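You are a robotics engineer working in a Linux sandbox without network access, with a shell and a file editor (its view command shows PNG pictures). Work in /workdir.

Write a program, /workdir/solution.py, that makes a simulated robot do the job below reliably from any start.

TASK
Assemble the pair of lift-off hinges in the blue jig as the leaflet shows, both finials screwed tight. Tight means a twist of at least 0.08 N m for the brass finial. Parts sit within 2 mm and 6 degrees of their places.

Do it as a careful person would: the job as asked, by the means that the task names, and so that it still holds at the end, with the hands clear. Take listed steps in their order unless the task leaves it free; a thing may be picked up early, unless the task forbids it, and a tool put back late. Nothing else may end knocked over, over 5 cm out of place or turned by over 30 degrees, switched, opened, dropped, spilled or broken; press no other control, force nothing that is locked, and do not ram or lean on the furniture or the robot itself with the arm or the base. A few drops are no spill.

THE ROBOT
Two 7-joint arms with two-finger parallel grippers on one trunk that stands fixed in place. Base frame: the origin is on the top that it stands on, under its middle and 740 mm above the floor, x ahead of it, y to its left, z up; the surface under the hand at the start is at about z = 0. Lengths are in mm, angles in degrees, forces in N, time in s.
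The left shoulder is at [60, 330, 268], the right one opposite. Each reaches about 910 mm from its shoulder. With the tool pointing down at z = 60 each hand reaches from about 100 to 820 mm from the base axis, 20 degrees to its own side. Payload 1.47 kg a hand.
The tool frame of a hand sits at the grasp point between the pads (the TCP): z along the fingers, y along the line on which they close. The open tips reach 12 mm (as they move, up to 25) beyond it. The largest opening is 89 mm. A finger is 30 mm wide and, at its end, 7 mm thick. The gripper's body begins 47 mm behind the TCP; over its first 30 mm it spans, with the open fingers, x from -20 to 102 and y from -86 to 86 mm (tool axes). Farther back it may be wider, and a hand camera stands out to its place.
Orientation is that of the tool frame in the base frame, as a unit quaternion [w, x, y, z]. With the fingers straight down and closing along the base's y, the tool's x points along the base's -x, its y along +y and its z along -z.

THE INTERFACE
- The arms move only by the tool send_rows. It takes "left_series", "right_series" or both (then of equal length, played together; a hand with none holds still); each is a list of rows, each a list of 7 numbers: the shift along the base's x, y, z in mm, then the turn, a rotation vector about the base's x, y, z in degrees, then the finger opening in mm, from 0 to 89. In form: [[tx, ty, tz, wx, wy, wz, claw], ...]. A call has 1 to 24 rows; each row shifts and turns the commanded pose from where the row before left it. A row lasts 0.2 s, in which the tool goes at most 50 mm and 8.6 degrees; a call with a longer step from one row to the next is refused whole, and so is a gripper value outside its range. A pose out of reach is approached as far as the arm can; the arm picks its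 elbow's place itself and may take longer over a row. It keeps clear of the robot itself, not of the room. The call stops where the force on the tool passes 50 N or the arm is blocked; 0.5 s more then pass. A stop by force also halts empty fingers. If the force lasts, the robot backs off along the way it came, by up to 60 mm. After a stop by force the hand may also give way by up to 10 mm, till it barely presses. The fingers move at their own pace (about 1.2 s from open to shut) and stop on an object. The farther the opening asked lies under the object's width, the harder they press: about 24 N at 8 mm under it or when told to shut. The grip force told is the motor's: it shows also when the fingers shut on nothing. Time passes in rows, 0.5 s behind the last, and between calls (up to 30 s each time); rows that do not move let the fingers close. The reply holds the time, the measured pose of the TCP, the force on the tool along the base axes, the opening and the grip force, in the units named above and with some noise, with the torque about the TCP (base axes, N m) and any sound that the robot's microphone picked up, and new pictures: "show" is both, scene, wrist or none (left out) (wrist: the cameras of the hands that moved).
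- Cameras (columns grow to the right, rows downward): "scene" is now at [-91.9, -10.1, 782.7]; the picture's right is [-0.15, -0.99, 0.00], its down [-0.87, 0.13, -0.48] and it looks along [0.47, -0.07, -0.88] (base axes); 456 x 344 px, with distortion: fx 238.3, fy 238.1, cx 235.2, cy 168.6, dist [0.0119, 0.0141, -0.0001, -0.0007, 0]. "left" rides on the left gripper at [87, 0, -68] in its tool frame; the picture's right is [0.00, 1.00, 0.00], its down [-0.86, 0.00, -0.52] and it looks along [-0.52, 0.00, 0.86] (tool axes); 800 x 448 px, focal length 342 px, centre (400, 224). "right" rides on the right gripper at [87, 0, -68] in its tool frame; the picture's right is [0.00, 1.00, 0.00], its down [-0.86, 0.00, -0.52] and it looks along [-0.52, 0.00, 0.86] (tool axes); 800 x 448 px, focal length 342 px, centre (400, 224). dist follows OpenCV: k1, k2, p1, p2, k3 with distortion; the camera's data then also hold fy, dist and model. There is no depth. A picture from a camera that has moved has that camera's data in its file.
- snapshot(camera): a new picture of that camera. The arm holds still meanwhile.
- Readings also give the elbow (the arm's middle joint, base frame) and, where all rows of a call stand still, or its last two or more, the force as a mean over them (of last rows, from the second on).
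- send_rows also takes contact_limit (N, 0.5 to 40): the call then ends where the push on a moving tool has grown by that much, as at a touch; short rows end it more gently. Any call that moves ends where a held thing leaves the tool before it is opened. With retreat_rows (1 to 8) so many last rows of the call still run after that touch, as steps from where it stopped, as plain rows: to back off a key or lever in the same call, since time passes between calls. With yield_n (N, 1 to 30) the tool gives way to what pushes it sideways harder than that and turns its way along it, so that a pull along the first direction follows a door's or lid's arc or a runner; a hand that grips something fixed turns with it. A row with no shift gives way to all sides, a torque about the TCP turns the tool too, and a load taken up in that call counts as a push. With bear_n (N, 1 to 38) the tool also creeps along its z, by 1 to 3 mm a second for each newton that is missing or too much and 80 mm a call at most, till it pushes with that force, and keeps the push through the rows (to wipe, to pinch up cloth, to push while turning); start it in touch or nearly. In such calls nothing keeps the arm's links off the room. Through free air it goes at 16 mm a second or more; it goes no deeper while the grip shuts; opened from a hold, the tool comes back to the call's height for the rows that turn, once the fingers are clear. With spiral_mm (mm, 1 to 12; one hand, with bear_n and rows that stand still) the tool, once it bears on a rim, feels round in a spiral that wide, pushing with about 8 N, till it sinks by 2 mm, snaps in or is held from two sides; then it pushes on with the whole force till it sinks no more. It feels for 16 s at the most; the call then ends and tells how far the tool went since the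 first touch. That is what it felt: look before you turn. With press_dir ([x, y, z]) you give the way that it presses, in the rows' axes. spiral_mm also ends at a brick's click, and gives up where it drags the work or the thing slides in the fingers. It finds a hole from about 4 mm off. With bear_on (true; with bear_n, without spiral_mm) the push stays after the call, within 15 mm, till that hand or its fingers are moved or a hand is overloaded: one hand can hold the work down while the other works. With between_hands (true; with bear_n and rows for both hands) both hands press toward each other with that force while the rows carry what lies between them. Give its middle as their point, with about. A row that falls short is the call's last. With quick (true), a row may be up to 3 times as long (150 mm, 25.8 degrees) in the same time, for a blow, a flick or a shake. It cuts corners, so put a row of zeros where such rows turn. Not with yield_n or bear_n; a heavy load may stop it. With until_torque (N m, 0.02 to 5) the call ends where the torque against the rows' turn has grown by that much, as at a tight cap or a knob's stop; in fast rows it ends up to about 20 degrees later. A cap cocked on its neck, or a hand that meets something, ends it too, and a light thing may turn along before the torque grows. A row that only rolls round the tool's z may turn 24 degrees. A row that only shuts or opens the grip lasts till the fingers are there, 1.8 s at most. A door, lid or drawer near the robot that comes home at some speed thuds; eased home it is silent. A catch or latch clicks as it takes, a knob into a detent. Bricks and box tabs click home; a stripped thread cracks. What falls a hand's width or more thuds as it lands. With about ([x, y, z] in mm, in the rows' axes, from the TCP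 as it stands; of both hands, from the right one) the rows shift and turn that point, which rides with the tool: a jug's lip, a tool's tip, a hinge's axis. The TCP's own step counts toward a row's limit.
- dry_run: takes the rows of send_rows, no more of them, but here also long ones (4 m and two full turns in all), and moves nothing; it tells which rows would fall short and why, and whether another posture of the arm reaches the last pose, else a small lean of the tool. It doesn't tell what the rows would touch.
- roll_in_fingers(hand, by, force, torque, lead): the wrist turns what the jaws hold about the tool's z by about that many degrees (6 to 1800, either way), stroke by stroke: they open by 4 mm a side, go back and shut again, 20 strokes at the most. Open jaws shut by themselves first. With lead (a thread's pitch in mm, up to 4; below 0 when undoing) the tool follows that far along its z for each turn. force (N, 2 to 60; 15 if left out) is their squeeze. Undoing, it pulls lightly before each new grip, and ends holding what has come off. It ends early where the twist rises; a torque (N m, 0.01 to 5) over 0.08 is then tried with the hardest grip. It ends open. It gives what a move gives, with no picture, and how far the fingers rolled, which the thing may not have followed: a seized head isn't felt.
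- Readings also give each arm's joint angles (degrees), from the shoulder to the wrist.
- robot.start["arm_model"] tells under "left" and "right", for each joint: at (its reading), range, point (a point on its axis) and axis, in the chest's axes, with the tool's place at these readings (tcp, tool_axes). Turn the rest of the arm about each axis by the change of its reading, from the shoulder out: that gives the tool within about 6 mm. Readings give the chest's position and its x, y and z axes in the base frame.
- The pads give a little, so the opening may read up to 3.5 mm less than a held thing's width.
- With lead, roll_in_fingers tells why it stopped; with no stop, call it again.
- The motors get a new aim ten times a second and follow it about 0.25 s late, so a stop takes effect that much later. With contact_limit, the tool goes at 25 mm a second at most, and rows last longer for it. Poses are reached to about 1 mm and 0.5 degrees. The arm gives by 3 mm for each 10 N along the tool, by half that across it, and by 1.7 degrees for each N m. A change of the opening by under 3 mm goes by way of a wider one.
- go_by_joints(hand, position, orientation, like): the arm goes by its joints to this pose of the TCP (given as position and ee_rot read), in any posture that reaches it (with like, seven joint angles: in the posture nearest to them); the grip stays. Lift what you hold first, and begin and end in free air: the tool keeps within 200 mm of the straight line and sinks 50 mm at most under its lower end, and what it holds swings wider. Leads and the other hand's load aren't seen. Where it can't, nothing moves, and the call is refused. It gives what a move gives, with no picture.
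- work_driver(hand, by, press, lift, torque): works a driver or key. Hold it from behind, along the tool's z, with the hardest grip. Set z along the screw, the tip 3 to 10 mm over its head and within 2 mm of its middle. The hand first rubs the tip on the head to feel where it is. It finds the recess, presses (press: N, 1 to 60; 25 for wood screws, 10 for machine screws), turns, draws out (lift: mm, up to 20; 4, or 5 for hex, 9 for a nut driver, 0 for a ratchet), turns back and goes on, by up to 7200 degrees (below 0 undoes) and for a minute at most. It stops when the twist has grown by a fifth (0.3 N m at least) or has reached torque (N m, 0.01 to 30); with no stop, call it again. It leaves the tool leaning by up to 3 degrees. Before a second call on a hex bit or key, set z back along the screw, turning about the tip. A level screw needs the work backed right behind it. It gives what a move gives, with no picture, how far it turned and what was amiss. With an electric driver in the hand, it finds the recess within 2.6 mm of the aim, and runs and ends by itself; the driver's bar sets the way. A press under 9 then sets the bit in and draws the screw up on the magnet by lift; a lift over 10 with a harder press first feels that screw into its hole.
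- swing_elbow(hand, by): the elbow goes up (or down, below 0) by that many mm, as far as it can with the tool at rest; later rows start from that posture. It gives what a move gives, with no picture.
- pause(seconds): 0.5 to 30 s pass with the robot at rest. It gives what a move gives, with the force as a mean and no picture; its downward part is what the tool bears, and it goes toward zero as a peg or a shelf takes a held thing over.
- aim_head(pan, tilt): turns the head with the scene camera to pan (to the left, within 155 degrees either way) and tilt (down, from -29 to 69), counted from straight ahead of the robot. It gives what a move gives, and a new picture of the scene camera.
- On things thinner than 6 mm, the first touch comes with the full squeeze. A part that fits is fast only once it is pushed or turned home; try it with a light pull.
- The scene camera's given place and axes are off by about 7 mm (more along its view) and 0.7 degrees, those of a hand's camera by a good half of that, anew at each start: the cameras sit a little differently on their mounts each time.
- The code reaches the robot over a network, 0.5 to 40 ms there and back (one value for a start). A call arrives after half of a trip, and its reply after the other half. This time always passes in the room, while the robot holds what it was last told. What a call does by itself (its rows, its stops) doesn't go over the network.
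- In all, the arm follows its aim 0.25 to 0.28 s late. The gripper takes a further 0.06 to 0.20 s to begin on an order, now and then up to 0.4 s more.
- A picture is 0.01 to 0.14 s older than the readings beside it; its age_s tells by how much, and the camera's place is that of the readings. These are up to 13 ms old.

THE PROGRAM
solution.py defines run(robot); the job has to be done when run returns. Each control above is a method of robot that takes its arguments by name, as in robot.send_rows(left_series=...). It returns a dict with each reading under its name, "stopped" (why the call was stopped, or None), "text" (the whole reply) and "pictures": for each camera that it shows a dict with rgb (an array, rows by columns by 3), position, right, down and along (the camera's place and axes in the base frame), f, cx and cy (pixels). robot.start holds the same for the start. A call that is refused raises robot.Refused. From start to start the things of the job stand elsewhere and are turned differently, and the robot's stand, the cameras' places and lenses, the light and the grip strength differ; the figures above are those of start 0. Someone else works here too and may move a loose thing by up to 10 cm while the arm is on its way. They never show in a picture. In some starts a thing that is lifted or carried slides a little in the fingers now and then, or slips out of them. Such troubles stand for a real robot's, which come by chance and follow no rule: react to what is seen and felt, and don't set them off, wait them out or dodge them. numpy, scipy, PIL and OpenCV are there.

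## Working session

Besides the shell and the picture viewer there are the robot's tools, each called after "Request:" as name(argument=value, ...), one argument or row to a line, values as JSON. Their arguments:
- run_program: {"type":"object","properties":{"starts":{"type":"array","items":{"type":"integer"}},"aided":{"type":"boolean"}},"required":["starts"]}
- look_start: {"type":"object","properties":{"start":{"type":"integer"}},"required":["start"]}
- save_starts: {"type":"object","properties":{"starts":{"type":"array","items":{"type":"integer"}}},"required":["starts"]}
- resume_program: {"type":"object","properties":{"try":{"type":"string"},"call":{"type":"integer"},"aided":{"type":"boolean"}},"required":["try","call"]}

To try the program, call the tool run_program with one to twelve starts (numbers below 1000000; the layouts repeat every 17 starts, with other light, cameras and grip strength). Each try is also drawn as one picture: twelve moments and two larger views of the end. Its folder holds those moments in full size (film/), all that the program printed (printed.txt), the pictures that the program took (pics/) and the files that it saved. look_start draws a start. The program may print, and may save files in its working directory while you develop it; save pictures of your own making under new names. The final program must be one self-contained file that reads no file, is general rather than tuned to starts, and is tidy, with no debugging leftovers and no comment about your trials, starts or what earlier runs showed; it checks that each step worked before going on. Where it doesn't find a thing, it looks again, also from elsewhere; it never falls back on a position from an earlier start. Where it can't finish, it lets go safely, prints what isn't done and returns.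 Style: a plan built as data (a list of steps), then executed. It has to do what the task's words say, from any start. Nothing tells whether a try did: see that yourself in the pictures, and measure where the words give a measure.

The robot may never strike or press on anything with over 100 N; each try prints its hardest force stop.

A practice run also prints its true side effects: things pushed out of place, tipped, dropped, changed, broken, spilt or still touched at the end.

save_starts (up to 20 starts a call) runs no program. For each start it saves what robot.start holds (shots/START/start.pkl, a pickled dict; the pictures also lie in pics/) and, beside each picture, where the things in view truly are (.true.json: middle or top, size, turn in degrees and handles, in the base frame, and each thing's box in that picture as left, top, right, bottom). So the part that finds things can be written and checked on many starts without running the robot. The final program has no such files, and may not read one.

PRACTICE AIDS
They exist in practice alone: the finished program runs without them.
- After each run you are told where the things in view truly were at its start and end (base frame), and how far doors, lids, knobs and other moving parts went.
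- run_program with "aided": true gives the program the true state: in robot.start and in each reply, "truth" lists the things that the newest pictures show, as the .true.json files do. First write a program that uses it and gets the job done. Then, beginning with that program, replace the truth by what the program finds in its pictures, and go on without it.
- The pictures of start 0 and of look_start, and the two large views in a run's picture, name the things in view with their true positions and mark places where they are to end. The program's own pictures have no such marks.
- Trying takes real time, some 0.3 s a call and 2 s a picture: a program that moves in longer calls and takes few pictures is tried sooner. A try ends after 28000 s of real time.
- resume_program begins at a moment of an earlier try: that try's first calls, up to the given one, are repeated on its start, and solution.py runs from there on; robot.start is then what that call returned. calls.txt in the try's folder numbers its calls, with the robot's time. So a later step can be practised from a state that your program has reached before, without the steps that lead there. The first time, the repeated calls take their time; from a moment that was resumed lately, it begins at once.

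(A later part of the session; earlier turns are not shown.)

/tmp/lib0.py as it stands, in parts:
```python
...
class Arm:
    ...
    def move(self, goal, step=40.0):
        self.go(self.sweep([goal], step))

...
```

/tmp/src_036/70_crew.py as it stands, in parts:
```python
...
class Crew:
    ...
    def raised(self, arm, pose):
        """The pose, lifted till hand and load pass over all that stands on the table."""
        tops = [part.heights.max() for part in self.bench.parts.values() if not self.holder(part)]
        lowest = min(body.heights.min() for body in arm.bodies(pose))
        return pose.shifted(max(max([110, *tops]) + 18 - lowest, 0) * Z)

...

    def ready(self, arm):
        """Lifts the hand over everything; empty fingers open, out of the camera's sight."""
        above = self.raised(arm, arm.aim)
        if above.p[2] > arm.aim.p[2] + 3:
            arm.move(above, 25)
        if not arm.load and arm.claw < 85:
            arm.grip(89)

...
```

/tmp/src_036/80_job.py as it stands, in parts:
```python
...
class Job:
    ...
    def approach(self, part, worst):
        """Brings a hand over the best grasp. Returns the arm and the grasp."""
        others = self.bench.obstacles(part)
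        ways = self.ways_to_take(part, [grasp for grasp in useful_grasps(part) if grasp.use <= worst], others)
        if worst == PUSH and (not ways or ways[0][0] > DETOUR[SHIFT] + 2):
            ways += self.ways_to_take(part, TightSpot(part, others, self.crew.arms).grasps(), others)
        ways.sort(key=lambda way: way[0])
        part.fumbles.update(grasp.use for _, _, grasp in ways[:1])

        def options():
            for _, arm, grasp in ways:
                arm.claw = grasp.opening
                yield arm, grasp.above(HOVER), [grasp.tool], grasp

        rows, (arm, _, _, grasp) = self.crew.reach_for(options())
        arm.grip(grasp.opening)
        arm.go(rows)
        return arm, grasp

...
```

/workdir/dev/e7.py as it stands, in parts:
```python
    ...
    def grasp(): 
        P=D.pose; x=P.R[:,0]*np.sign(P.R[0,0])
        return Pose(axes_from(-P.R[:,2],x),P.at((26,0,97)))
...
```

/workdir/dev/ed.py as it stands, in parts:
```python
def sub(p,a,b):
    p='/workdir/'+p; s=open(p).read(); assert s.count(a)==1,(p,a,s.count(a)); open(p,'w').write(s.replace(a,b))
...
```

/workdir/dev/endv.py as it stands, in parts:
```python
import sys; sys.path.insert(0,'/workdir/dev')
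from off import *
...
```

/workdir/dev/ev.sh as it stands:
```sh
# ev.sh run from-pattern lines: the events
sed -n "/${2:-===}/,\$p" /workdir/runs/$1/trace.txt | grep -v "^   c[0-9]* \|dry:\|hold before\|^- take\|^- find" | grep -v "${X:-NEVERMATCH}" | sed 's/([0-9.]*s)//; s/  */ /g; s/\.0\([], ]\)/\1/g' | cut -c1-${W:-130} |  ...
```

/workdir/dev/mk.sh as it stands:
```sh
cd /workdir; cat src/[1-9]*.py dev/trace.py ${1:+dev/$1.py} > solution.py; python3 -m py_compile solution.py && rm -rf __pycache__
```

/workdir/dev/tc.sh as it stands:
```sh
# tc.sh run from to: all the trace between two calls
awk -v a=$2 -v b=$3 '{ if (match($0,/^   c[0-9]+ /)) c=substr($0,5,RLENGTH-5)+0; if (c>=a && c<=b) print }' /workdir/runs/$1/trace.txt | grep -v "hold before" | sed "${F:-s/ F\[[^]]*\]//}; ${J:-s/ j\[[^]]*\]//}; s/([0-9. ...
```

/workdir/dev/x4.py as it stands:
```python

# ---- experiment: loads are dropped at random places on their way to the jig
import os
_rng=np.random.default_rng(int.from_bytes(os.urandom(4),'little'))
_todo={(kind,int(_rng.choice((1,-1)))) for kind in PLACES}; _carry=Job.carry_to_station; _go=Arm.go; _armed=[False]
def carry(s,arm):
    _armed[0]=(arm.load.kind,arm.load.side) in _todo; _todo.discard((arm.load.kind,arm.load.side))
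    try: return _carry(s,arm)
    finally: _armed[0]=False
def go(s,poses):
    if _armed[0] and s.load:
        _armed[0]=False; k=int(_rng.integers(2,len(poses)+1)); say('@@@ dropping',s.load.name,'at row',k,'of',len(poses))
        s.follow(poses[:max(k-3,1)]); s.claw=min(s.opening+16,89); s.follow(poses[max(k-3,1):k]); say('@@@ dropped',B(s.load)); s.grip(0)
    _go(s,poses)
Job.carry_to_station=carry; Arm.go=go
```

```bash
cd /workdir; X='judge\|spot\|drift\|hold after\|hinge aside' sh dev/ev.sh 036_start83 'c275 real' 28; echo; X='judge\|spot\|drift\|hold after\|hinge aside' sh dev/ev.sh 036_start90 'right door leaf.\] #0 c2' 22; echo;  X='judge\|spot\|drift\|hold after\|hinge aside' sh dev/ev.sh 036_start82 'right ring.\] #0' 48; grep -c dry: runs/036_start{82,83,89,90}/trace.txt
```

```text
=== seat ['right door leaf'] #1 c275 real 438
 recognise True door leaf mid [ 215.3 -323.2 5.3] tilt 89.8 az -142 
!! seat: no arm finds a way there
=== seat ['right door leaf'] #2 c296 real 464
 recognise True door leaf mid [ 215.6 -323.2 5.6] tilt 89.7 az -142 
 recognise True finial mid [440.6 130.5 13.4] tilt 0.1 az -103 
 recognise True finial mid [254.3 -49.5 13.2] tilt 0 az -106 
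 approach right use 3 cost 3.2 open 65 stroke None room 7.2 
 clasp right use 3 cost 3.17 hold [ 67.9 -15.8 -10.5] r[-46.7 -55.1 70.4]
- set_down
 recognise True door leaf mid [ 479.4 -370.3 5.5] tilt 89.8 az -173 
 approach right use 1 cost 0.1 open 44 stroke None room 8 
 clasp right use 1 cost 0.10 hold [ 25. -23.8 15. ] r[-62.3 -73.5 62.2]
- hand_over
 clasp left use 0 cost 0.00 hold [26. 0. 96.5] r[ 0. -180. -0.]
- carry_to_station
 short -0.3 off [-0.7 -0.1 -0.3] 
=== screw ['left finial'] #0 c445 real 715
 approach left use 0 cost 0 open 34 stroke None room 8 
 clasp left use 0 cost 0.00 hold [ 0. 0. 34.] r[ -0. -180. 0.]
- carry_to_station
- side view
 side view 89 from [ 38. -222. 103.] 
 short 5 off [1.1 1.2 5. ] 
 roll 473 {'stopped': None, 'time': 637, 'fingers rolled': 720, 'strokes': 6} [329.7, 99.1, 141.8]
 roll 474 {'stopped': 'the twist at the wrist rose to the torque asked for', 'time': 683.1, 'fingers rolled': 524, 'strokes': 6} [
 recognise True finial mid [329.8 96.4 118.5] tilt 0 az 178 
=== screw ['right finial'] #0 c486 real 842

=== seat ['right door leaf'] #0 c257 real 402
!! seat: no arm finds a way there
=== seat ['right door leaf'] #1 c292 real 431
 recognise True door leaf mid [ 176.4 -425.3 6.5] tilt 89.7 az 47 
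 approach right use 3 cost 2.5 open 55 stroke None room 4.9 
 clasp right use 3 cost 2.47 hold [ 4.2 76.5 22.3] r[ 32.8 -108.3 107.7]
- set_down
 recognise True door leaf mid [ 479.8 -470.3 6.8] tilt 90.1 az 166 
 approach right use 1 cost 0.1 open 44 stroke None room 8 
 clasp right use 1 cost 0.10 hold [ 25. -23.8 15. ] r[-62.2 -73.5 62.2]
- hand_over
 clasp left use 0 cost 0.00 hold [26. 0. 96.5] r[ 0. -180. 0.]
- carry_to_station
 short 0.8 off [ 0.4 -0.4 0.8] 
=== screw ['left finial'] #0 c377 real 674
 approach right use 0 cost 0 open 34 stroke None room 8 
 clasp right use 0 cost 0.00 hold [ 0. 0. 34.] r[ -0. -180. 0.]
- carry_to_station
 short 4.5 off [0. 0.8 4.5] 
 roll 399 {'stopped': None, 'time': 566.1, 'fingers rolled': 720, 'strokes': 5} [329.5, -3.9, 141.9]
 roll 400 {'stopped': 'the twist at the wrist rose to the torque asked for', 'time': 611.4, 'fingers rolled': 508, 'strokes': 5} [
 recognise True finial mid [329.8 -4. 119.3] tilt 0.1 az -123 

=== seat ['right ring'] #0 c178 real 307
 approach right use 0 cost 0.6 open 33 stroke None room 3.1 
 clasp right use 0 cost 0.55 hold [11.3 0. 27.7] r[ -0. -158. -0.]
- carry_to_station
 lost: opening 0 of 15.9 stopped in row 17 (right hand): the held thing left the tool; the commanded pose is now th
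!! seat: the right ring has slipped out of the right hand
=== seat ['right ring'] #1 c195 real 322
 recognise False ring mid [ 238.8 -221.5 10. ] tilt 6.2 az -130 
 recognise True ring mid [ 265.6 -367.1 8.2] tilt 90.1 az -160 
 approach right use 3 cost 2.6 open 16 stroke None room 2.7 
 clasp right use 3 cost 2.58 hold [12.1 -2.7 25.5] r[-64.4 82.4 92. ]
- set_down
 recognise True ring mid [ 205.6 -425.1 2.9] tilt 0 az 60 
 approach right use 0 cost 0.3 open 33 stroke None room 8 
 clasp right use 0 cost 0.30 hold [ 6.9 0. 27.8] r[ 0. -168. -0.]
!! seat: the fingers did not shut on the right ring as they should
=== seat ['right ring'] #2 c294 real 539
 recognise True ring mid [ 107.7 -418.2 2.9] tilt 0 az 93 
 recognise True door leaf mid [359.7 171. 5.8] tilt 89.7 az -84 
 recognise True door leaf mid [ 354.1 -468. 8.8] tilt 81.6 az 138 
 recognise True finial mid [208.9 -43.7 12.8] tilt 0 az -65 
 recognise True finial mid [247. -90.8 23.4] tilt 0.1 az 6 
!! seat: no arm finds a way there
=== seat ['right ring'] #3 c346 real 600
 recognise True ring mid [ 108.1 -418. 2.9] tilt 0 az 56 
 approach right use 0 cost 0.6 open 33 stroke None room 8 
 clasp right use 0 cost 0.55 hold [11.3 -0. 27.7] r[ -0. -158. 0.]
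- carry_to_station
!! seat: no arm finds a way there
=== seat ['right ring'] #4 c367 real 625
- set_down
 recognise True ring mid [ 180.8 -145.8 3.3] tilt 0.3 az -102 
 approach right use 0 cost 0 open 33 stroke None room 8 
 clasp right use 0 cost 0.00 hold [-0. 0. 26.1] r[ 0. -180. -0.]
- carry_to_station
 short 0.2 off [ 1.3 -0.2 0.2] 
=== seat ['left door leaf'] #0 c410 real 682
 approach left use 1 cost 0.2 open 44 stroke None room 5.6 
 clasp left use 1 cost 0.18 hold [ 25. -23.7 16.2] r[-61.8 -73.7 61.8]
- hand_over
 clasp right use 0 cost 0.00 hold [26. -0. 96.5] r[ -0. 180. 0.]
- carry_to_station
 short 0.8 off [0.3 0.9 0.8] 
=== seat ['right door leaf'] #0 c461 real 735
 approach right use 1 cost 0 open 44 stroke None room 8 
 clasp right use 1 cost 0.00 hold [ 25. -24.1 19.6] r[-69.4 -69.2 69.4]
- hand_over
 clasp left use 0 cost 0.00 hold [26. 0. 96.5] r[ -0. -180. 0.]
runs/036_start82/trace.txt:6
runs/036_start83/trace.txt:51
runs/036_start89/trace.txt:61
runs/036_start90/trace.txt:32
```

```bash
cd /workdir; grep -q "^TRIES" dev/x4.py || echo "TRIES=9" >> dev/x4.py; sh dev/mk.sh x4; tail -3 solution.py
```

```text
    _go(s,poses)
Job.carry_to_station=carry; Arm.go=go
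TRIES=9
```

Request:
run_program(
  starts=[72,73,74,75,76,77,79,70],
)

```text
start 72: the program ran to its end; ended at 2344 s after 1622 calls; force stops 0; side effects: none; picture: runs/037_start72/film.png
truly, at the start (base frame, mm): frame leaf middle [350.0, 319.0, 58.0], turned 90.0 degrees; door leaf middle [186.0, 260.0, 5.0], turned 30.0 degrees; frame leaf middle [350.0, -159.0, 58.0], turned -90.0 degrees; door leaf middle [425.0, 4.0, 5.0], turned 168.0 degrees; brass finial middle [439.0, -239.0, 13.0], turned 81.0 degrees; leaflet middle [579.0, 33.0, 133.0], turned -91.0 degrees
truly, at the end (base frame, mm): frame leaf middle [351.0, 324.0, 74.0], turned 90.0 degrees; steel pivot pin middle [245.0, 275.0, 46.0], turned -90.0 degrees; brass bearing ring middle [242.0, 336.0, 27.0], turned -177.0 degrees; door leaf middle [180.0, 55.0, 5.0], turned 30.0 degrees; frame leaf middle [350.0, -159.0, 58.0], turned -90.0 degrees; door leaf middle [425.0, 4.0, 5.0], turned 168.0 degrees; brass finial middle [200.0, 182.0, 13.0], turned -95.0 degrees; grooved roller middle [310.0, 610.0, 9.0], turned -90.0 degrees; grooved roller middle [242.0, 645.0, 9.0], turned -90.0 degrees; grooved roller middle [310.0, 680.0, 9.0], turned -90.0 degrees; black bridge plate middle [400.0, 670.0, 21.0], turned -90.0 degrees; guide pillar middle [185.0, -620.0, 54.0], turned -90.0 degrees; grooved roller middle [242.0, 715.0, 9.0], turned -90.0 degrees; grooved roller middle [310.0, 750.0, 9.0], turned -90.0 degrees; hole punch middle [135.0, -620.0, 29.0], turned -90.0 degrees; guide pillar middle [185.0, -680.0, 54.0], turned -90.0 degrees
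[c90] seat: the left frame leaf has slipped out of the left hand
[c298] seat: the left frame leaf is nowhere to be seen
[c357] seat: the left frame leaf is not where it was
[c554] seat: the left frame leaf is nowhere to be seen
[c757] seat: the left frame leaf is nowhere to be seen
[c995] seat: the left frame leaf is nowhere to be seen
[c1189] seat: the left frame leaf is nowhere to be seen
[c1385] seat: the left frame leaf is nowhere to be seen
[c1620] seat: the left frame leaf is nowhere to be seen
[c1622] Not done: seat left frame leaf, seat right frame leaf, seat left pin, seat right pin, seat left ring, seat right ring, seat left door leaf, seat right door leaf, screw left finial, screw right finial, check left finial, check right finial
calls 1622 pictures 440 real 1907 cpu 360

start 73: the program ran to its end; ended at 2807 s after 1933 calls; force stops 0; side effects: none; picture: runs/037_start73/film.png
truly, at the start (base frame, mm): frame leaf middle [350.0, 169.0, 58.0], turned 90.0 degrees; steel pivot pin middle [245.0, 125.0, 46.0], turned -90.0 degrees; door leaf middle [215.0, 285.0, 5.0], turned -58.0 degrees; frame leaf middle [350.0, -309.0, 58.0], turned -90.0 degrees; steel pivot pin middle [245.0, -265.0, 46.0], turned -90.0 degrees; brass bearing ring middle [252.0, -345.0, 27.0], turned -107.0 degrees; door leaf middle [177.0, -425.0, 5.0], turned 137.0 degrees; brass finial middle [270.0, -65.0, 13.0], turned 163.0 degrees; brass finial middle [401.0, -329.0, 13.0], turned 118.0 degrees; leaflet middle [527.0, -65.0, 133.0], turned -99.0 degrees; guide pillar middle [185.0, -770.0, 54.0], turned -90.0 degrees; guide pillar middle [185.0, -830.0, 54.0], turned -90.0 degrees; hole punch middle [135.0, -770.0, 29.0], turned -90.0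 degrees; hole punch middle [135.0, -820.0, 29.0], turned -90.0 degrees; black thumb screw middle [83.0, -785.0, 28.0], turned -90.0 degrees; hole punch middle [135.0, -870.0, 29.0], turned -90.0 degrees
truly, at the end (base frame, mm): frame leaf middle [330.0, 16.0, 60.0], turned 90.0 degrees; steel pivot pin middle [245.0, 125.0, 46.0], turned -90.0 degrees; brass bearing ring middle [252.0, 201.0, 27.0], turned -98.0 degrees; door leaf middle [215.0, 285.0, 5.0], turned -58.0 degrees; frame leaf middle [351.0, -313.0, 74.0], turned -90.0 degrees; steel pivot pin middle [245.0, -265.0, 46.0], turned -90.0 degrees; door leaf middle [177.0, -425.0, 5.0], turned 137.0 degrees; brass finial middle [270.0, -65.0, 13.0], turned 163.0 degrees; grooved roller middle [310.0, 460.0, 9.0], turned -90.0 degrees; grooved roller middle [242.0, 495.0, 9.0], turned -90.0 degrees; grooved roller middle [310.0, 530.0, 9.0], turned -90.0 degrees; black bridge plate middle [400.0, 520.0, 21.0], turned -90.0 degrees; grooved roller middle [242.0, 565.0, 9.0], turned -90.0 degrees; grooved roller middle [310.0, 600.0, 9.0], turned -90.0 degrees; guide pillar middle [185.0, -770.0, 54.0], turned -90.0 degrees; hole punch middle [135.0, -770.0, 29.0], turned -90.0 degrees
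[c90] seat: the right frame leaf has slipped out of the right hand
[c294] seat: the right frame leaf is nowhere to be seen
[c538] seat: the right frame leaf is nowhere to be seen
[c753] seat: the right frame leaf is nowhere to be seen
[c959] seat: the right frame leaf is nowhere to be seen
[c1246] seat: the right frame leaf is nowhere to be seen
[c1461] seat: the right frame leaf is nowhere to be seen
[c1676] seat: the right frame leaf is nowhere to be seen
[c1931] seat: the right frame leaf is nowhere to be seen
[c1933] Not done: seat right frame leaf, seat left pin, seat right pin, seat left ring, seat right ring, seat left door leaf, seat right door leaf, screw left finial, screw right finial, check left finial, check right finial
calls 1933 pictures 533 real 2091 cpu 363

start 74: the program ran to its end; ended at 3896 s after 2443 calls; force stops 0; side effects: none; picture: runs/037_start74/film.png
truly, at the start (base frame, mm): frame leaf middle [350.0, 119.0, 58.0], turned 90.0 degrees; door leaf middle [304.0, 231.0, 9.0], turned -18.0 degrees; frame leaf middle [350.0, -359.0, 58.0], turned -90.0 degrees; door leaf middle [421.0, -478.0, 9.0], turned 79.0 degrees; brass finial middle [405.0, -107.0, 13.0], turned -105.0 degrees; brass finial middle [328.0, -510.0, 13.0], turned -125.0 degrees; leaflet middle [571.0, -81.0, 133.0], turned -96.0 degrees
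truly, at the end (base frame, mm): frame leaf middle [330.0, -33.0, 60.0], turned 90.0 degrees; door leaf middle [330.0, -70.0, 60.0], turned -89.0 degrees; frame leaf middle [408.0, -308.0, 10.0], turned -118.0 degrees; door leaf middle [424.0, -310.0, 5.0], turned -119.0 degrees; grooved roller middle [310.0, 410.0, 9.0], turned -90.0 degrees; grooved roller middle [242.0, 445.0, 9.0], turned -90.0 degrees; grooved roller middle [310.0, 480.0, 9.0], turned -90.0 degrees; black bridge plate middle [400.0, 470.0, 21.0], turned -90.0 degrees; grooved roller middle [242.0, 515.0, 9.0], turned -90.0 degrees; grooved roller middle [310.0, 550.0, 9.0], turned -90.0 degrees; guide pillar middle [185.0, -820.0, 54.0], turned -90.0 degrees; brass thumb nut middle [225.0, 690.0, 9.0], turned -90.0 degrees; hole punch middle [135.0, -820.0, 29.0], turned -90.0 degrees
[c123] seat: the right frame leaf has slipped out of the right hand
[c250] seat: the right pin has slipped out of the right hand
[c348] seat: the right ring has slipped out of the right hand
[c368] seat: the fingers did not shut on the right ring as they should
[c473] seat: the left door leaf has slipped out of the left hand
[c650] screw: the left finial is not tight
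[c695] screw: the right finial has slipped out of the right hand
[c710] screw: the right finial is not where it was
[c794] screw: the right finial has slipped out of the right hand
[c883] screw: the right frame leaf is no longer seen in its place
[c1126] seat: the right door leaf is nowhere to be seen
[c1339] seat: the right door leaf is nowhere to be seen
[c1526] seat: the right door leaf is nowhere to be seen
[c1756] seat: the right door leaf is nowhere to be seen
[c1981] seat: the right door leaf is nowhere to be seen
[c2180] seat: the right door leaf is nowhere to be seen
[c2441] seat: the right door leaf is nowhere to be seen
[c2443] Not done: seat right frame leaf, seat right door leaf, screw right finial, check left finial, check right finial
calls 2443 pictures 626 real 3152 cpu 804

start 75: the program ran to its end; ended at 2223 s after 1277 calls; force stops 0; side effects: none; picture: runs/037_start75/film.png
truly, at the start (base frame, mm): frame leaf middle [350.0, 319.0, 58.0], turned 90.0 degrees; steel pivot pin middle [245.0, 275.0, 46.0], turned -90.0 degrees; door leaf middle [397.0, 212.0, 9.0], turned -154.0 degrees; frame leaf middle [350.0, -159.0, 58.0], turned -90.0 degrees; steel pivot pin middle [245.0, -115.0, 46.0], turned -90.0 degrees; door leaf middle [234.0, -273.0, 5.0], turned 83.0 degrees; brass finial middle [382.0, 471.0, 13.0], turned -127.0 degrees; brass finial middle [208.0, -203.0, 13.0], turned 46.0 degrees; leaflet middle [531.0, 178.0, 133.0], turned -81.0 degrees; black bridge plate middle [400.0, 670.0, 21.0], turned -90.0 degrees; grooved roller middle [310.0, 610.0, 9.0], turned -90.0 degrees; grooved roller middle [310.0, 680.0, 9.0], turned -90.0 degrees
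truly, at the end (base frame, mm): frame leaf middle [330.0, 167.0, 60.0], turned 90.0 degrees; brass bearing ring middle [330.0, 146.0, 60.0], turned 88.0 degrees; door leaf middle [330.0, 130.0, 60.0], turned -91.0 degrees; frame leaf middle [330.0, -7.0, 60.0], turned -90.0 degrees; brass bearing ring middle [330.0, 14.0, 60.0], turned 123.0 degrees; door leaf middle [330.0, 30.0, 60.0], turned 90.0 degrees; brass finial middle [330.0, 146.0, 118.0], turned -157.0 degrees; brass finial middle [330.0, 14.0, 118.0], turned -26.0 degrees; grooved roller middle [310.0, 610.0, 9.0], turned -90.0 degrees; grooved roller middle [242.0, 645.0, 9.0], turned -90.0 degrees; grooved roller middle [310.0, 680.0, 9.0], turned -90.0 degrees; black bridge plate middle [400.0, 670.0, 21.0], turned -90.0 degrees; guide pillar middle [185.0, -620.0, 54.0], turned -90.0 degrees; grooved roller middle [242.0, 715.0, 9.0], turned -90.0 degrees; grooved roller middle [310.0, 750.0, 9.0], turned -90.0 degrees; hole punch middle [135.0, -620.0, 29.0], turned -90.0 degrees
[c54] make_room: the right finial is not where it was
[c114] seat: the left frame leaf has slipped out of the left hand
[c653] seat: the right pin has slipped out of the right hand
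[c667] seat: the right pin is not where it was
[c759] seat: the left ring has slipped out of the left hand
[c897] seat: the left door leaf has slipped out of the right hand
[c1045] screw: the left finial has slipped out of the left hand
calls 1277 pictures 272 real 2144 cpu 521

start 76: the program ran to its end; ended at 4929 s after 2897 calls; force stops 0; side effects: none; picture: runs/037_start76/film.png
truly, at the start (base frame, mm): frame leaf middle [350.0, 169.0, 58.0], turned 90.0 degrees; door leaf middle [168.0, 94.0, 5.0], turned 142.0 degrees; frame leaf middle [350.0, -309.0, 58.0], turned -90.0 degrees; steel pivot pin middle [245.0, -265.0, 46.0], turned -90.0 degrees; door leaf middle [433.0, -415.0, 5.0], turned -25.0 degrees; brass finial middle [443.0, 287.0, 13.0], turned -77.0 degrees; brass finial middle [444.0, -338.0, 8.0], turned 113.0 degrees; leaflet middle [535.0, -105.0, 133.0], turned -95.0 degrees; grooved roller middle [310.0, 460.0, 9.0], turned -90.0 degrees; black bridge plate middle [400.0, 520.0, 21.0], turned -90.0 degrees
truly, at the end (base frame, mm): frame leaf middle [330.0, 17.0, 60.0], turned 91.0 degrees; brass bearing ring middle [330.0, -4.0, 60.0], turned -157.0 degrees; door leaf middle [330.0, -20.0, 60.0], turned -89.0 degrees; frame leaf middle [330.0, -157.0, 60.0], turned -90.0 degrees; door leaf middle [330.0, -120.0, 60.0], turned 91.0 degrees; brass finial middle [330.0, -4.0, 118.0], turned -147.0 degrees; brass finial middle [330.0, -136.0, 118.0], turned -131.0 degrees; grooved roller middle [310.0, 460.0, 9.0], turned -90.0 degrees; grooved roller middle [242.0, 495.0, 9.0], turned -90.0 degrees; grooved roller middle [310.0, 530.0, 9.0], turned -90.0 degrees; black bridge plate middle [400.0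, 520.0, 21.0], turned -90.0 degrees; grooved roller middle [242.0, 565.0, 9.0], turned -90.0 degrees; grooved roller middle [310.0, 600.0, 9.0], turned -90.0 degrees; guide pillar middle [185.0, -770.0, 54.0], turned -90.0 degrees; hole punch middle [135.0, -770.0, 29.0], turned -90.0 degrees; guide pillar middle [185.0, -830.0, 54.0], turned -90.0 degrees
[c120] seat: the left frame leaf has slipped out of the left hand
[c218] seat: the left pin has slipped out of the left hand
[c236] seat: the left pin is not where it was
[c288] seat: no arm finds a way there
[c470] seat: the right ring has slipped out of the right hand
[c521] seat: the left door leaf has slipped out of the left hand
[c817] seat: the left door leaf is nowhere to be seen
[c984] seat: the left door leaf has slipped out of the right hand
[c1191] seat: the left door leaf is nowhere to be seen
[c1560] seat: the left door leaf cannot be taken as assembly needs it
[c1669] seat: the left door leaf has slipped out of the right hand
[c1769] seat: the right door leaf has slipped out of the left hand
[c1921] seat: the fingers met something on their way to the right door leaf
[c1971] seat: the fingers met something on their way to the right door leaf
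[c2069] seat: the fingers met something on their way to the right door leaf
[c2088] seat: the fingers met something on their way to the right door leaf
[c2196] seat: the left arm fell short of its aim
[c2217] seat: the left arm fell short of its aim
[c2269] seat: the right door leaf has slipped out of the right hand
[c2373] screw: the left finial has slipped out of the left hand
[c2479] screw: the left finial has slipped out of the left hand
[c2626] screw: the right finial has slipped out of the right hand
[c2684] screw: the right finial has slipped out of the left hand
[c2740] screw: the right finial has slipped out of the left hand
[c2768] screw: the fingers did not shut on the right finial as they should
calls 2897 pictures 620 real 4213 cpu 1378

start 77: the program ran to its end; ended at 1378 s after 836 calls; force stops 0; side effects: none; picture: runs/037_start77/film.png
truly, at the start (base frame, mm): frame leaf middle [350.0, 219.0, 58.0], turned 90.0 degrees; door leaf middle [269.0, 81.0, 9.0], turned 24.0 degrees; frame leaf middle [350.0, -259.0, 58.0], turned -90.0 degrees; door leaf middle [393.0, -59.0, 9.0], turned 45.0 degrees; brass finial middle [339.0, -417.0, 13.0], turned 50.0 degrees; leaflet middle [595.0, -96.0, 133.0], turned -91.0 degrees
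truly, at the end (base frame, mm): frame leaf middle [330.0, 67.0, 60.0], turned 90.0 degrees; brass bearing ring middle [330.0, 46.0, 60.0], turned -90.0 degrees; door leaf middle [330.0, 31.0, 60.0], turned -89.0 degrees; frame leaf middle [330.0, -107.0, 60.0], turned -90.0 degrees; brass bearing ring middle [330.0, -86.0, 60.0], turned 165.0 degrees; door leaf middle [330.0, -70.0, 60.0], turned 90.0 degrees; brass finial middle [329.0, 47.0, 118.0], turned -32.0 degrees; brass finial middle [329.0, -86.0, 118.0], turned 37.0 degrees; grooved roller middle [310.0, 510.0, 9.0], turned -90.0 degrees; grooved roller middle [242.0, 545.0, 9.0], turned -90.0 degrees; grooved roller middle [310.0, 580.0, 9.0], turned -90.0 degrees; black bridge plate middle [400.0, 570.0, 21.0], turned -90.0 degrees; grooved roller middle [242.0, 615.0, 9.0], turned -90.0 degrees; guide pillar middle [185.0, -720.0, 54.0], turned -90.0 degrees; grooved roller middle [310.0, 650.0, 9.0], turned -90.0 degrees; hole punch middle [135.0, -720.0, 29.0], turned -90.0 degrees
[c51] make_room: the left door leaf is not where it was
[c113] seat: the left frame leaf has slipped out of the left hand
[c290] seat: the right pin has slipped out of the right hand
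[c364] seat: the left ring has slipped out of the left hand
[c464] seat: the left door leaf has slipped out of the left hand
[c639] screw: the left finial has slipped out of the left hand
calls 836 pictures 174 real 1237 cpu 191

start 79: the program ran to its end; ended at 3292 s after 2248 calls; force stops 0; side effects: none; picture: runs/037_start79/film.png
truly, at the start (base frame, mm): frame leaf middle [350.0, 69.0, 58.0], turned 90.0 degrees; door leaf middle [419.0, 8.0, 7.0], turned -156.0 degrees; frame leaf middle [350.0, -409.0, 58.0], turned -90.0 degrees; steel pivot pin middle [245.0, -365.0, 46.0], turned -90.0 degrees; brass bearing ring middle [249.0, -413.0, 27.0], turned -93.0 degrees; door leaf middle [81.0, -449.0, 5.0], turned 67.0 degrees; brass finial middle [164.0, 158.0, 13.0], turned 28.0 degrees; brass finial middle [249.0, -282.0, 13.0], turned 149.0 degrees; guide pillar middle [185.0, -870.0, 54.0], turned -90.0 degrees; hole punch middle [135.0, -870.0, 29.0], turned -90.0 degrees; black thumb screw middle [83.0, -885.0, 28.0], turned -90.0 degrees; guide pillar middle [185.0, -930.0, 54.0], turned -90.0 degrees; hole punch middle [135.0, -920.0, 29.0], turned -90.0 degrees; hole punch middle [135.0, -970.0, 29.0], turned -90.0 degrees; leaflet middle [573.0, -288.0, 133.0], turned -93.0 degrees
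truly, at the end (base frame, mm): frame leaf middle [330.0, -83.0, 60.0], turned 90.0 degrees; door leaf middle [203.0, 356.0, 5.0], turned 83.0 degrees; frame leaf middle [330.0, -257.0, 60.0], turned -90.0 degrees; door leaf middle [81.0, -449.0, 5.0], turned 67.0 degrees; brass finial middle [164.0, 158.0, 13.0], turned 28.0 degrees; grooved roller middle [310.0, 360.0, 9.0], turned -90.0 degrees; grooved roller middle [242.0, 395.0, 9.0], turned -90.0 degrees; grooved roller middle [310.0, 430.0, 9.0], turned -90.0 degrees; grooved roller middle [242.0, 465.0, 9.0], turned -90.0 degrees; black bridge plate middle [400.0, 420.0, 21.0], turned -90.0 degrees; grooved roller middle [310.0, 500.0, 9.0], turned -90.0 degrees; brass thumb nut middle [225.0, 640.0, 9.0], turned -90.0 degrees; leaflet middle [573.0, -288.0, 133.0], turned -93.0 degrees
[c90] seat: the right frame leaf has slipped out of the right hand
[c165] seat: no arm finds a way there
[c172] seat: no arm finds a way there
[c176] seat: the right frame leaf has slipped out of the left hand
[c308] seat: the right frame leaf does not enter
[c345] seat: the left pin has slipped out of the left hand
[c439] seat: the right pin is not where it was
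[c516] seat: the right ring has slipped out of the right hand
[c594] seat: the left door leaf has slipped out of the right hand
[c801] seat: the left door leaf is nowhere to be seen
[c1039] seat: the left door leaf is nowhere to be seen
[c1223] seat: the left door leaf is nowhere to be seen
[c1419] seat: the left door leaf is nowhere to be seen
[c1643] seat: the left door leaf is nowhere to be seen
[c1827] seat: the left door leaf is nowhere to be seen
[c2020] seat: the left door leaf is nowhere to be seen
[c2246] seat: the left door leaf is nowhere to be seen
[c2248] Not done: seat left door leaf, seat right door leaf, screw left finial, screw right finial, check left finial, check right finial
calls 2248 pictures 579 real 2493 cpu 490

start 70: the program ran to its end; ended at 1860 s after 1058 calls; force stops 0; side effects: none; picture: runs/037_start70/film.png
truly, at the start (base frame, mm): frame leaf middle [350.0, 169.0, 58.0], turned 90.0 degrees; door leaf middle [118.0, 60.0, 5.0], turned -179.0 degrees; frame leaf middle [350.0, -309.0, 58.0], turned -90.0 degrees; door leaf middle [224.0, -432.0, 5.0], turned -68.0 degrees; brass finial middle [350.0, 316.0, 8.0], turned 179.0 degrees; brass finial middle [322.0, -76.0, 21.0], turned 141.0 degrees; leaflet middle [580.0, -103.0, 133.0], turned -97.0 degrees; grooved roller middle [310.0, 460.0, 9.0], turned -90.0 degrees
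truly, at the end (base frame, mm): frame leaf middle [330.0, 17.0, 60.0], turned 90.0 degrees; brass bearing ring middle [330.0, -4.0, 60.0], turned 135.0 degrees; door leaf middle [330.0, -19.0, 60.0], turned -89.0 degrees; frame leaf middle [330.0, -157.0, 60.0], turned -90.0 degrees; door leaf middle [330.0, -121.0, 60.0], turned 91.0 degrees; brass finial middle [330.0, -3.0, 118.0], turned -87.0 degrees; brass finial middle [330.0, -137.0, 118.0], turned -19.0 degrees; grooved roller middle [310.0, 460.0, 9.0], turned -90.0 degrees; grooved roller middle [242.0, 495.0, 9.0], turned -90.0 degrees; grooved roller middle [310.0, 530.0, 9.0], turned -90.0 degrees; black bridge plate middle [400.0, 520.0, 21.0], turned -90.0 degrees; grooved roller middle [242.0, 565.0, 9.0], turned -90.0 degrees; grooved roller middle [310.0, 600.0, 9.0], turned -90.0 degrees; guide pillar middle [185.0, -770.0, 54.0], turned -90.0 degrees; hole punch middle [135.0, -770.0, 29.0], turned -90.0 degrees; guide pillar middle [185.0, -830.0, 54.0], turned -90.0 degrees
[c188] seat: the left frame leaf has slipped out of the left hand
[c348] seat: the right pin has slipped out of the right hand
[c498] seat: the right ring has slipped out of the right hand
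[c545] seat: no arm finds a way there
[c669] seat: the left door leaf has slipped out of the left hand
[c687] seat: the left door leaf is not where it was
[c872] screw: the left finial has slipped out of the left hand
calls 1058 pictures 198 real 1904 cpu 423
```

```bash
cd /workdir; for r in 72 73; do X='drift\|hold after\|hinge aside' sh dev/ev.sh 037_start$r '@@@ dropping' 22; echo; done;  X='drift\|hold after\|hinge aside' sh dev/ev.sh 037_start79 '@@@ dropping left door' 24
```

```text
@@@ dropping left frame leaf at row 4 of 9
@@@ dropped frame leaf mid [343. 282.4 178.2] tilt 0.1 az -57 sup 0.00 merit 0.00
 lost: opening 0 of 2.7 
!! seat: the left frame leaf has slipped out of the left hand
=== seat ['left frame leaf'] #1 c90 real 333
 judge [19, 21, 20] frame leaf mid [343.4 282.1 8.5] tilt 0.3 az -124 sup 0.07 merit 0.01 moved [ 0.4 -0.3 -1.5]
 spot [361. 359. 95.] [20, 21, 19] frame leaf mid [379.7 373.2 84.2] tilt 172.5 az -109 sup 0.38 merit 0.36
 recognise False frame leaf mid [343. 282.4 10. ] tilt 0.1 az -57 
 judge [24, 27, 23, 25, 22] frame leaf mid [350.1 321.2 61.3] tilt 1.7 az 89 sup 0.38 merit 0.34 moved [0.2 2.1 3.2]
 spot [344. 326. 97.] [34, 35] frame leaf mid [337.5 321.8 77.1] tilt 53 az 48 sup 0.30 merit 0.15
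 spot [294. -24. 8.] [37, 39] frame leaf mid [301.5 -26.6 4.2] tilt 91.8 az -92 sup 0.63 merit 0.13
 spot [449. 521. 103.] [41] frame leaf mid [448.8 526. 106. ] tilt 109 az -105 sup 0.31 merit 0.09
 spot [438. 310. 112.] [42] frame leaf mid [438.2 315.1 110.9] tilt 60 az 61 sup 0.46 merit 0.11
 spot [-38. 274. 35.] [45, 43, 44] frame leaf mid [-89.1 274.5 61.5] tilt 61.5 az 76 sup 0.09 merit 0.03
 spot [-47. 238. 92.] [45, 43, 44] frame leaf mid [-49.9 266.1 142.8] tilt 90.4 az 72 sup 0.10 merit 0.03
 spot [-41. 360. 38.] [47, 46] frame leaf mid [-39.3 328.5 43.6] tilt 120.1 az -10 sup 0.15 merit 0.14
 spot [-37. 393. 82.] [47, 46] frame leaf mid [-55.2 394.2 67.9] tilt 74.2 az -71 sup 0.20 merit 0.06
 spot [ -59. -164. 41.] [50, 51, 49] frame leaf mid [-108.3 -193.4 21.3] tilt 90.8 az -91 sup 0.30 merit 0.26
 spot [ -15. -170. 87.] [50, 51, 49] frame leaf mid [ -0.2 -176.6 107. ] tilt 67 az -64 sup 0.14 merit 0.04
 spot [ 695. -374. 103.] [53] frame leaf mid [ 677.2 -346.7 147.1] tilt 38.1 az 144 sup 0.11 merit 0.03
 spot [ 471. -496. 105.] [59, 58] frame leaf mid [ 476.8 -522.9 94.3] tilt 69.6 az 173 sup 0.12 merit 0.04
 spot [ -16. -321. 27.] [62, 63, 61] frame leaf mid [ -12.7 -342.7 49.4] tilt 58.1 az -158 sup 0.24 merit 0.06

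@@@ dropping right frame leaf at row 2 of 9
@@@ dropped frame leaf mid [ 349.3 -308.7 151. ] tilt 0.3 az -60 sup 0.00 merit 0.00
 lost: opening 0 of 2.7 
!! seat: the right frame leaf has slipped out of the right hand
=== seat ['right frame leaf'] #1 c90 real 199
 judge [20, 22, 21] frame leaf mid [ 350.2 -309.3 9.6] tilt 0.5 az -28 sup 0.25 merit 0.06 moved [ 0.9 -0.7 -0.4]
 judge [21, 20, 22] frame leaf mid [ 350.1 -309.7 58.9] tilt 0.7 az -149 sup 0.26 merit 0.18 moved [ 0.1 -0.6 1. ]
 spot [ 306. -210. 32.] [21] frame leaf mid [ 303.7 -237.5 26.2] tilt 83.6 az 89 sup 0.25 merit 0.24
 spot [ 367. -410. 93.] [20] frame leaf mid [ 367. -388.3 98. ] tilt 85 az 16 sup 0.37 merit 0.11
 spot [ 351. -318. 105.] [21, 22, 20] frame leaf mid [ 354.7 -321.7 100. ] tilt 32.4 az -63 sup 0.16 merit 0.09
 recognise False frame leaf mid [ 349.3 -308.7 10. ] tilt 0.3 az -60 
 judge [31, 34, 30, 32, 29] frame leaf mid [ 350.3 -309.7 58.4] tilt 0.7 az -45 sup 0.39 merit 0.29 moved [ 0.4 -0.7 0.4]
 spot [383. 383. 96.] [25, 23, 26] frame leaf mid [392. 400.1 100.1] tilt 50.8 az -43 sup 0.24 merit 0.07
 spot [ 58. -208. 118.] [33, 26] frame leaf mid [ 43.6 -228.4 136.3] tilt 92 az 89 sup 0.20 merit 0.19
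 spot [437. 131. 114.] [39] frame leaf mid [433.8 127.6 111.9] tilt 134.6 az 136 sup 0.58 merit 0.14
 spot [-49. 337. 37.] [41, 42, 43] frame leaf mid [-32.4 373.5 98.2] tilt 84.8 az -63 sup 0.09 merit 0.09
 spot [-40. 350. 93.] [41, 42, 43] frame leaf mid [ -8.7 406.8 121.7] tilt 88.7 az 101 sup 0.14 merit 0.13
 spot [102. 190. 105.] [41, 42, 43] frame leaf mid [106.8 201.3 138.1] tilt 152.7 az -116 sup 0.37 merit 0.11
 unwind left from [280. 376. 322.] [135.8, 55.2, -161.4, 140.6, 15.2, 92.8, -122.7]
 unwound c179 t255.1 [-10.7, -50.8, -1.1, 141.5, -1.1, 89.3, -101.2] None 
 spot [ 315. -190. 13.] [45, 44] frame leaf mid [ 319.3 -159.4 10. ] tilt 107.3 az 95 sup 0.46 merit 0.10
 spot [-59. 120. 42.] [48, 47, 49] frame leaf mid [-66.7 112.6 54.7] tilt 83.4 az 83 sup 0.24 merit 0.07

@@@ dropping left door leaf at row 4 of 14
@@@ dropped door leaf mid [306. -30.5 209.7] tilt 32.1 az -129 sup 0.00 merit 0.00
 lost: opening 0 of 3.3 
!! seat: the left door leaf has slipped out of the right hand
=== seat ['left door leaf'] #1 c594 real 983
 judge [120, 122, 121] door leaf mid [305.9 -31.6 9.7] tilt 32.1 az -129 sup 0.08 merit 0.02 moved [-0.2 -1. -0.3]
 recognise False door leaf mid [306.1 -30.6 10. ] tilt 32.2 az -130 
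 unwind left from [278. 382. 322.] [76.1, -82.9, -33.3, 135.6, -38.8, 119.5, -39.8]
 unwound c629 t970.3 [-10.6, -50.9, -1.2, 141.6, -1.1, 89.3, -101.4] None 
 judge [128, 125, 124, 123, 126] door leaf mid [350.4 160.4 56.7] tilt 0.4 az 175 sup 0.24 merit 0.12 moved [ 0.2 0.6 -1.4]
 spot [ 51. -241. 100.] [126] door leaf mid [ 35.9 -249.9 97.1] tilt 137.2 az -13 sup 0.35 merit 0.30
 spot [250. 291. 98.] [123, 126] door leaf mid [246.3 311. 77.4] tilt 146.3 az 156 sup 0.22 merit 0.06
 judge [137, 136, 135] door leaf mid [ 36.5 -249.2 96.4] tilt 137.3 az -13 sup 0.15 merit 0.11 moved [ 0.6 0.8 -0.6]
 recognise False door leaf mid [ 35.9 -249.9 97.1] tilt 137.2 az -13 
 spot [-59. 119. 42.] [142] door leaf mid [-61.2 115.4 54.9] tilt 123.4 az 138 sup 0.32 merit 0.17
 spot [-26. 112. 85.] [142] door leaf mid [ 8. 115.9 94.6] tilt 80.5 az -79 sup 0.42 merit 0.12
 spot [ 24. 259. 101.] [143, 141, 142] door leaf mid [ 33.2 260.7 147.9] tilt 169.7 az 162 sup 0.08 merit 0.07
 spot [140. 268. 99.] [142, 141, 143] door leaf mid [137.7 261.3 103.8] tilt 128.9 az 114 sup 0.26 merit 0.23
 spot [ -62. -138. 42.] [146, 145, 144] door leaf mid [ -42.1 -157.3 76.4] tilt 97.3 az 98 sup 0.20 merit 0.06
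 spot [-57. 127. 42.] [144, 145, 146] door leaf mid [-40.2 89.3 64.7] tilt 106.1 az -107 sup 0.21 merit 0.15
 spot [ -30. -146. 88.] [146, 145, 144] door leaf mid [ -25.5 -157.3 106.5] tilt 87.5 az -82 sup 0.14 merit 0.04
 spot [-16. 103. 86.] [144, 145, 146] door leaf mid [-10.4 93.3 92.8] tilt 98.1 az -98 sup 0.20 merit 0.19
 spot [ 298. -216. 13.] [150, 151, 152] door leaf mid [ 305.2 -232.4 12. ] tilt 83.5 az 86 sup 0.29 merit 0.07
 spot [ 361. -240. 69.] [151, 152, 150] door leaf mid [ 331.5 -241.4 46.3] tilt 54.9 az 52 sup 0.36 merit 0.22
```

```bash
cd /workdir; X='drift\|hold after\|spot\|judge' sh dev/ev.sh 037_start74 '=== screw ..right finial.. #0' 60
```

```text
=== screw ['right finial'] #0 c680 real 1205
 approach right use 0 cost 0 open 34 stroke None room 8 
 clasp right use 0 cost 0.00 hold [ 0. -0. 34.] r[ -0. -180. 0.]
- carry_to_station
@@@ dropping right finial at row 11 of 13
@@@ dropped finial mid [ 331. -224.2 163.2] tilt 0.5 az -130 sup 0.00 merit 0.00
 lost: opening 0.1 of 17.1 
!! screw: the right finial has slipped out of the right hand
=== screw ['right finial'] #1 c695 real 1218
 recognise True finial mid [ 320.9 -286.8 8.3] tilt 90 az 158 
 approach right use 4 cost 5.6 open 0 stroke [-82.69 30.1 0. ] room 2.7 
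!! screw: the right finial is not where it was
=== screw ['right finial'] #2 c710 real 1319
 recognise True finial mid [ 321.7 -286.4 8.8] tilt 89.8 az 158 
 approach right use 3 cost 5.5 open 29 stroke None room 2.6 
 clasp right use 3 cost 5.46 hold [24.6 -2.6 18.7] r[ 59. -62.9 -92.3]
- set_down
 recognise True finial mid [ 480.2 -492.2 8.3] tilt 90 az -156 
 approach right use 3 cost 1.2 open 34 stroke None room 8 
 clasp right use 3 cost 1.18 hold [13.4 -0. 17.9] r[ 70.4 -70. -69.2]
- set_down
 lost: opening 0 of 16.7 stopped in row 2 (right hand): the held thing left the tool; the commanded pose is now the
!! screw: the right finial has slipped out of the right hand
=== screw ['right finial'] #3 c794 real 1523
 recognise True finial mid [ 508.6 -502. 8.3] tilt 90 az -93 
 approach right use 3 cost 1.2 open 32 stroke None room 8 
 clasp right use 3 cost 1.20 hold [-13.6 0. 17.3] r[-68.7 68.7 -69.7]
- set_down
 recognise True finial mid [ 478.1 -420.5 8.6] tilt 89.9 az -93 
 approach right use 2 cost 1.2 open 34 stroke None room 8 
 clasp right use 2 cost 1.23 hold [ 0.3 0. 36.9] r[-110.4 -110.4 29.6]
- set_down
 recognise True finial mid [ 481.3 -521.8 13.6] tilt 0.4 az 87 
 approach right use 0 cost 0 open 34 stroke None room 8 
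 clasp right use 0 cost 0.00 hold [ 0. -0. 34.] r[ -0. 180. -0.]
- carry_to_station
 hinge aside [0.3 0.3 0. ] [0.37, 0, 0, 0.44] 
- side view
 side view 177 from [ -7. 219. 123.] 
 hinge aside [0.3 0.3 0. ] [0.38, 0, 0, 0.41] 
!! screw: the right frame leaf is no longer seen in its place
=== seat ['right frame leaf'] #2 c883 real 1709
- set_down
 unwind right from [ 280. -520. 318.] [62.4, -86.1, -39.4, 127.3, -50.4, 124.7, -65.7]
 unwound c894 t1537.6 [-7, -41.5, -23.3, 133.8, -15.3, 85.5, -113.7] None 
 recognise True finial mid [ 205.3 -119.4 13.1] tilt 0.3 az -52 
 hinge aside [0.3 0.3 0. ] [0, 0, 0.17] 
 recognise True frame leaf mid [ 406.9 -307.5 9. ] tilt 91.6 az 153 
 hinge aside [0.3 0.3 0. ] [0, 0] 
 recognise False door leaf mid [ 330.4 -170. 60. ] tilt 0 az -88 
 unwind left from [281. 380. 323.] [67.1, -77, -33.6, 136.6, -36.1, 113, -47.4]
 unwound c976 t1638.1 [-10.7, -50.8, -1.1, 141.4, -1.1, 89.4, -101.5] None 
!! seat: the right door leaf is nowhere to be seen
=== seat ['right frame leaf'] #3 c1126 real 1955
 recognise True frame leaf mid [ 408.4 -307.9 10.2] tilt 90.5 az 152 
 hinge aside [0.3 0.3 0. ] [0, 0] 
 recognise False door leaf mid [ 330.4 -170. 60. ] tilt 0 az -88 
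 recognise False door leaf mid [ 430.2 -328.2 22.7] tilt 90.9 az 150 
 unwind right from [ 280. -521. 316.] [100.2, 42.9, -153.6, 134.1, 18.1, 85.9, -151.1]
 unwound c1257 t2088.5 [-7.1, -41.4, -23.2, 133.7, -15.3, 85.5, -113.4] None 
```

```bash
cd /workdir; F='s/xx//' J='s/xx//' W=190 sh dev/tc.sh 037_start74 704 760 | grep -v "judge\|spot\|dry" | head -40
```

```text
c705 r n17 p[ 328.2 -223.2 103.3] y60 l15 e[-2.2 -0.1 3.3] F[-0.1, 0.2, 0] w88.5 j[34, -23, -4, 163, -24, 43, -72] 
c706 view 144
recognise True finial mid [ 320.9 -286.8 8.3] tilt 90.0 az 158 
- take
c708 r n1 p[ 328.4 -223.4 102.6] y62 l15 e[-2. -0.3 2.6] F[2, -0.5, 0.6] w17.0 j[34, -23, -4, 162, -24, 44, -70] 
c709 r n22 p[ 341.1 -293.9 91.4] y163 l29 e[-2. -2.1 5.1] F[-1.3, -1.2, 6.3] w3.5 j[24, -34, -38, 174, 18, 27, -43] 
approach right use 4 cost 5.6 open 0 stroke [-82.69 30.1 0. ] room 2.7 
c710 view 145
!! screw: the right finial is not where it was
=== screw ['right finial'] #2 c710 real 1319
c711 r n4 p[ 339.8 -291.9 180.4] y162 l28 e[-3.3 -0.1 1.3] F[0.7, 0, -3.6] w2.8 j[13, -48, -25, 167, 11, 49, -30] 
c712 r n1 p[ 339.9 -292.1 180.2] y163 l28 e[-3.2 -0.3 1.1] F[0, -0.6, 0.6] w89.0 j[13, -48, -25, 167, 11, 49, -30] {'heard': 'thud'}
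c714 r n15 p[ 276.7 -521.4 321.4] y90 l0 e[-3.3 -1.4 1.4] F[0, 0.2, 0.6] w89.0 j[18, -53, -37, 132, -29, 93, -98] 
c716 l n6 p[289.6 244.8 280.4] y90 l25 e[-0.7 -0.2 0.4] F[0.4, -0.1, -0.4] w88.9 j[18, -54, -15, 152, 13, 77, -84] 
c717 view 146
c719 l n9 p[335.1 27. 173.5] y50 l12 e[-0.5 -1.1 -1.5] F[-0.5, 0.5, -0.1] w88.9 j[41, -8, 1, 136, 16, 53, -97] 
c720 view 147
c722 l n14 p[286.6 124.2 170.2] y135 l10 e[0.1 0.7 0.2] F[-0.6, 0.9, 0.2] w88.9 j[26, -39, 16, 162, 15, 46, -14] 
c723 view 148
c725 l n9 p[242.4 79.4 279.2] y180 l15 e[ 0.5 -0.3 -0.8] F[0, -0.5, 0.3] w88.9 j[16, -52, 36, 146, 18, 69, 38] 
c726 view 149
c728 l n8 p[262.6 -71.8 259.7] y215 l15 e[-0.3 0.5 -0.3] F[-0.4, 0, 0.8] w88.9 j[-23, -31, 80, 114, 16, 73, 85] 
c729 view 150
c731 l n9 p[299. 135.6 188.3] y255 l20 e[ 0.6 0.1 -1.7] F[-0.6, -0.4, 0.3] w88.9 j[-19, -46, 62, 143, 21, 71, 98] 
c732 view 151
c735 l n25 p[280.3 380.1 318.9] y90 l0 e[ 0.3 0.1 -1.1] F[0.5, 0.6, 0.1] w88.9 j[26, -57, -22, 141, -18, 94, -78] 
c737 r n5 p[ 286.4 -486. 282.8] y90 l25 e[-3.5 -0.5 2.8] F[-0.2, 0, 0.3] w89.0 j[25, -52, -53, 132, -15, 92, -102] 
c738 view 152
c740 r n9 p[ 332.2 -267.4 176.4] y50 l12 e[-3.2 1.2 1.4] F[0.8, 0.4, -0.1] w89.0 j[50, -40, -42, 152, -16, 65, -106] 
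c741 view 153
c743 r n14 p[ 282.3 -363.3 172.3] y135 l10 e[-3.9 0.7 2.3] F[0.3, 0.3, -0.3] w89.0 j[8, -63, -25, 170, -16, 64, -44] 
c744 view 154
c746 r n9 p[ 319.4 -319. 283.2] y180 l15 e[-4.1 1.3 3.2] F[-0.1, -0.4, 0.2] w89.0 j[3, -60, 0, 156, -1, 69, 3] 
c747 view 155
c749 r n8 p[ 259.9 -167.6 262.5] y215 l15 e[-3. 0.6 2.5] F[0.3, -0.4, 0] w89.0 j[1, -62, 36, 150, 19, 78, 55] 
c750 view 156
c752 r n9 p[ 295.5 -376.9 193.3] y255 l20 e[-2.6 -0.8 3.3] F[0.3, -0.6, 0.9] w89.0 j[-24, -61, 29, 167, 7, 63, 65] 
c753 view 157
recognise True finial mid [ 321.7 -286.4 8.8] tilt 89.8 az 158 
- take
```

```bash
cd /workdir; python3 - <<'E'
import sys; sys.path.insert(0,'/workdir/dev')
from ed import *
sub('src/70_crew.py','''    def ready(self, arm):
        """Lifts the hand over everything; empty fingers open, out of the camera's sight."""
        above = self.raised(arm, arm.aim)
        if above.p[2] > arm.aim.p[2] + 3:
            arm.move(above, 25)
        if not''','''    def rise(self, arm):
        """Lifts the hand over everything, where its fingers can move freely."""
        above = self.raised(arm, arm.aim)
        if above.p[2] > arm.aim.p[2] + 3:
            arm.move(above, 25)

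    def ready(self, arm):
        """Lifts the hand; empty fingers open, out of the camera's sight."""
        self.rise(arm)
        if not''')
sub('src/80_job.py','''        part.fumbles.update(grasp.use for _, _, grasp in ways[:1])
''','''        part.fumbles.update(grasp.use for _, _, grasp in ways[:1])
        for arm in self.crew.arms:
            self.crew.rise(arm)
''')
E
X='drift\|hold\|hinge aside\|spot\|judge\|unw\|side view' sh dev/ev.sh 037_start75 '@@@ dropping left frame' 36; echo; X='drift\|hold\|hinge aside\|spot\|judge\|unw\|side view' sh dev/ev.sh 037_start76 '@@@ dropping left door' 70
```

```text
@@@ dropping left frame leaf at row 8 of 9
@@@ dropped frame leaf mid [333.7 164.4 143.8] tilt 0.2 az -15 sup 0.00 merit 0.00
 lost: opening 0 of 2.6 
!! seat: the left frame leaf has slipped out of the left hand
=== seat ['left frame leaf'] #1 c114 real 482
 recognise False frame leaf mid [333.8 164.4 10. ] tilt 0.1 az -50 
 recognise True frame leaf mid [344.5 253.8 55.4] tilt 68.6 az 91 
 approach left use 3 cost 1 open 20 stroke None room 8 
- set_down
 recognise False frame leaf mid [ 479.5 -195.5 33.4] tilt 90.3 az 91 
 recognise False frame leaf mid [ 471.7 -198.9 31. ] tilt 93 az 88 
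 recognise True frame leaf mid [ 478.7 -197.9 29.5] tilt 90.1 az 91 
 approach right use 3 cost 1.1 open 20 stroke None room 8 
- set_down
 recognise False frame leaf mid [ 481.4 -194.1 36.8] tilt 90 az 1 
 recognise True frame leaf mid [ 480.7 -194.4 29.3] tilt 90.5 az 1 
 approach right use 3 cost 1.2 open 20 stroke None room 8 
- set_down
 recognise True frame leaf mid [ 500.9 -208.5 6.1] tilt 90.3 az 57 
 approach right use 1 cost 0.1 open 70 stroke None room 8 
- hand_over
- carry_to_station
 short 0.4 off [-0.5 -0.3 0.4] 
=== seat ['right frame leaf'] #0 c578 real 1070
 approach right use 0 cost 0 open 24 stroke None room 8 
- carry_to_station
 short 0.2 off [-0.2 0.2 0.2] 
=== seat ['left pin'] #0 c603 real 1088
 approach left use 0 cost 0.3 open 25 stroke None room 8 
- carry_to_station
 short 0.2 off [-0.8 0.9 0.2] 
=== seat ['right pin'] #0 c635 real 1115
 approach right use 0 cost 0 open 25 stroke None room 8 
- carry_to_station
@@@ dropping right pin at row 4 of 11
@@@ dropped pin mid [258.9 -92.9 164.1] tilt 0.2 az -80 sup 0.00 merit 0.00
```

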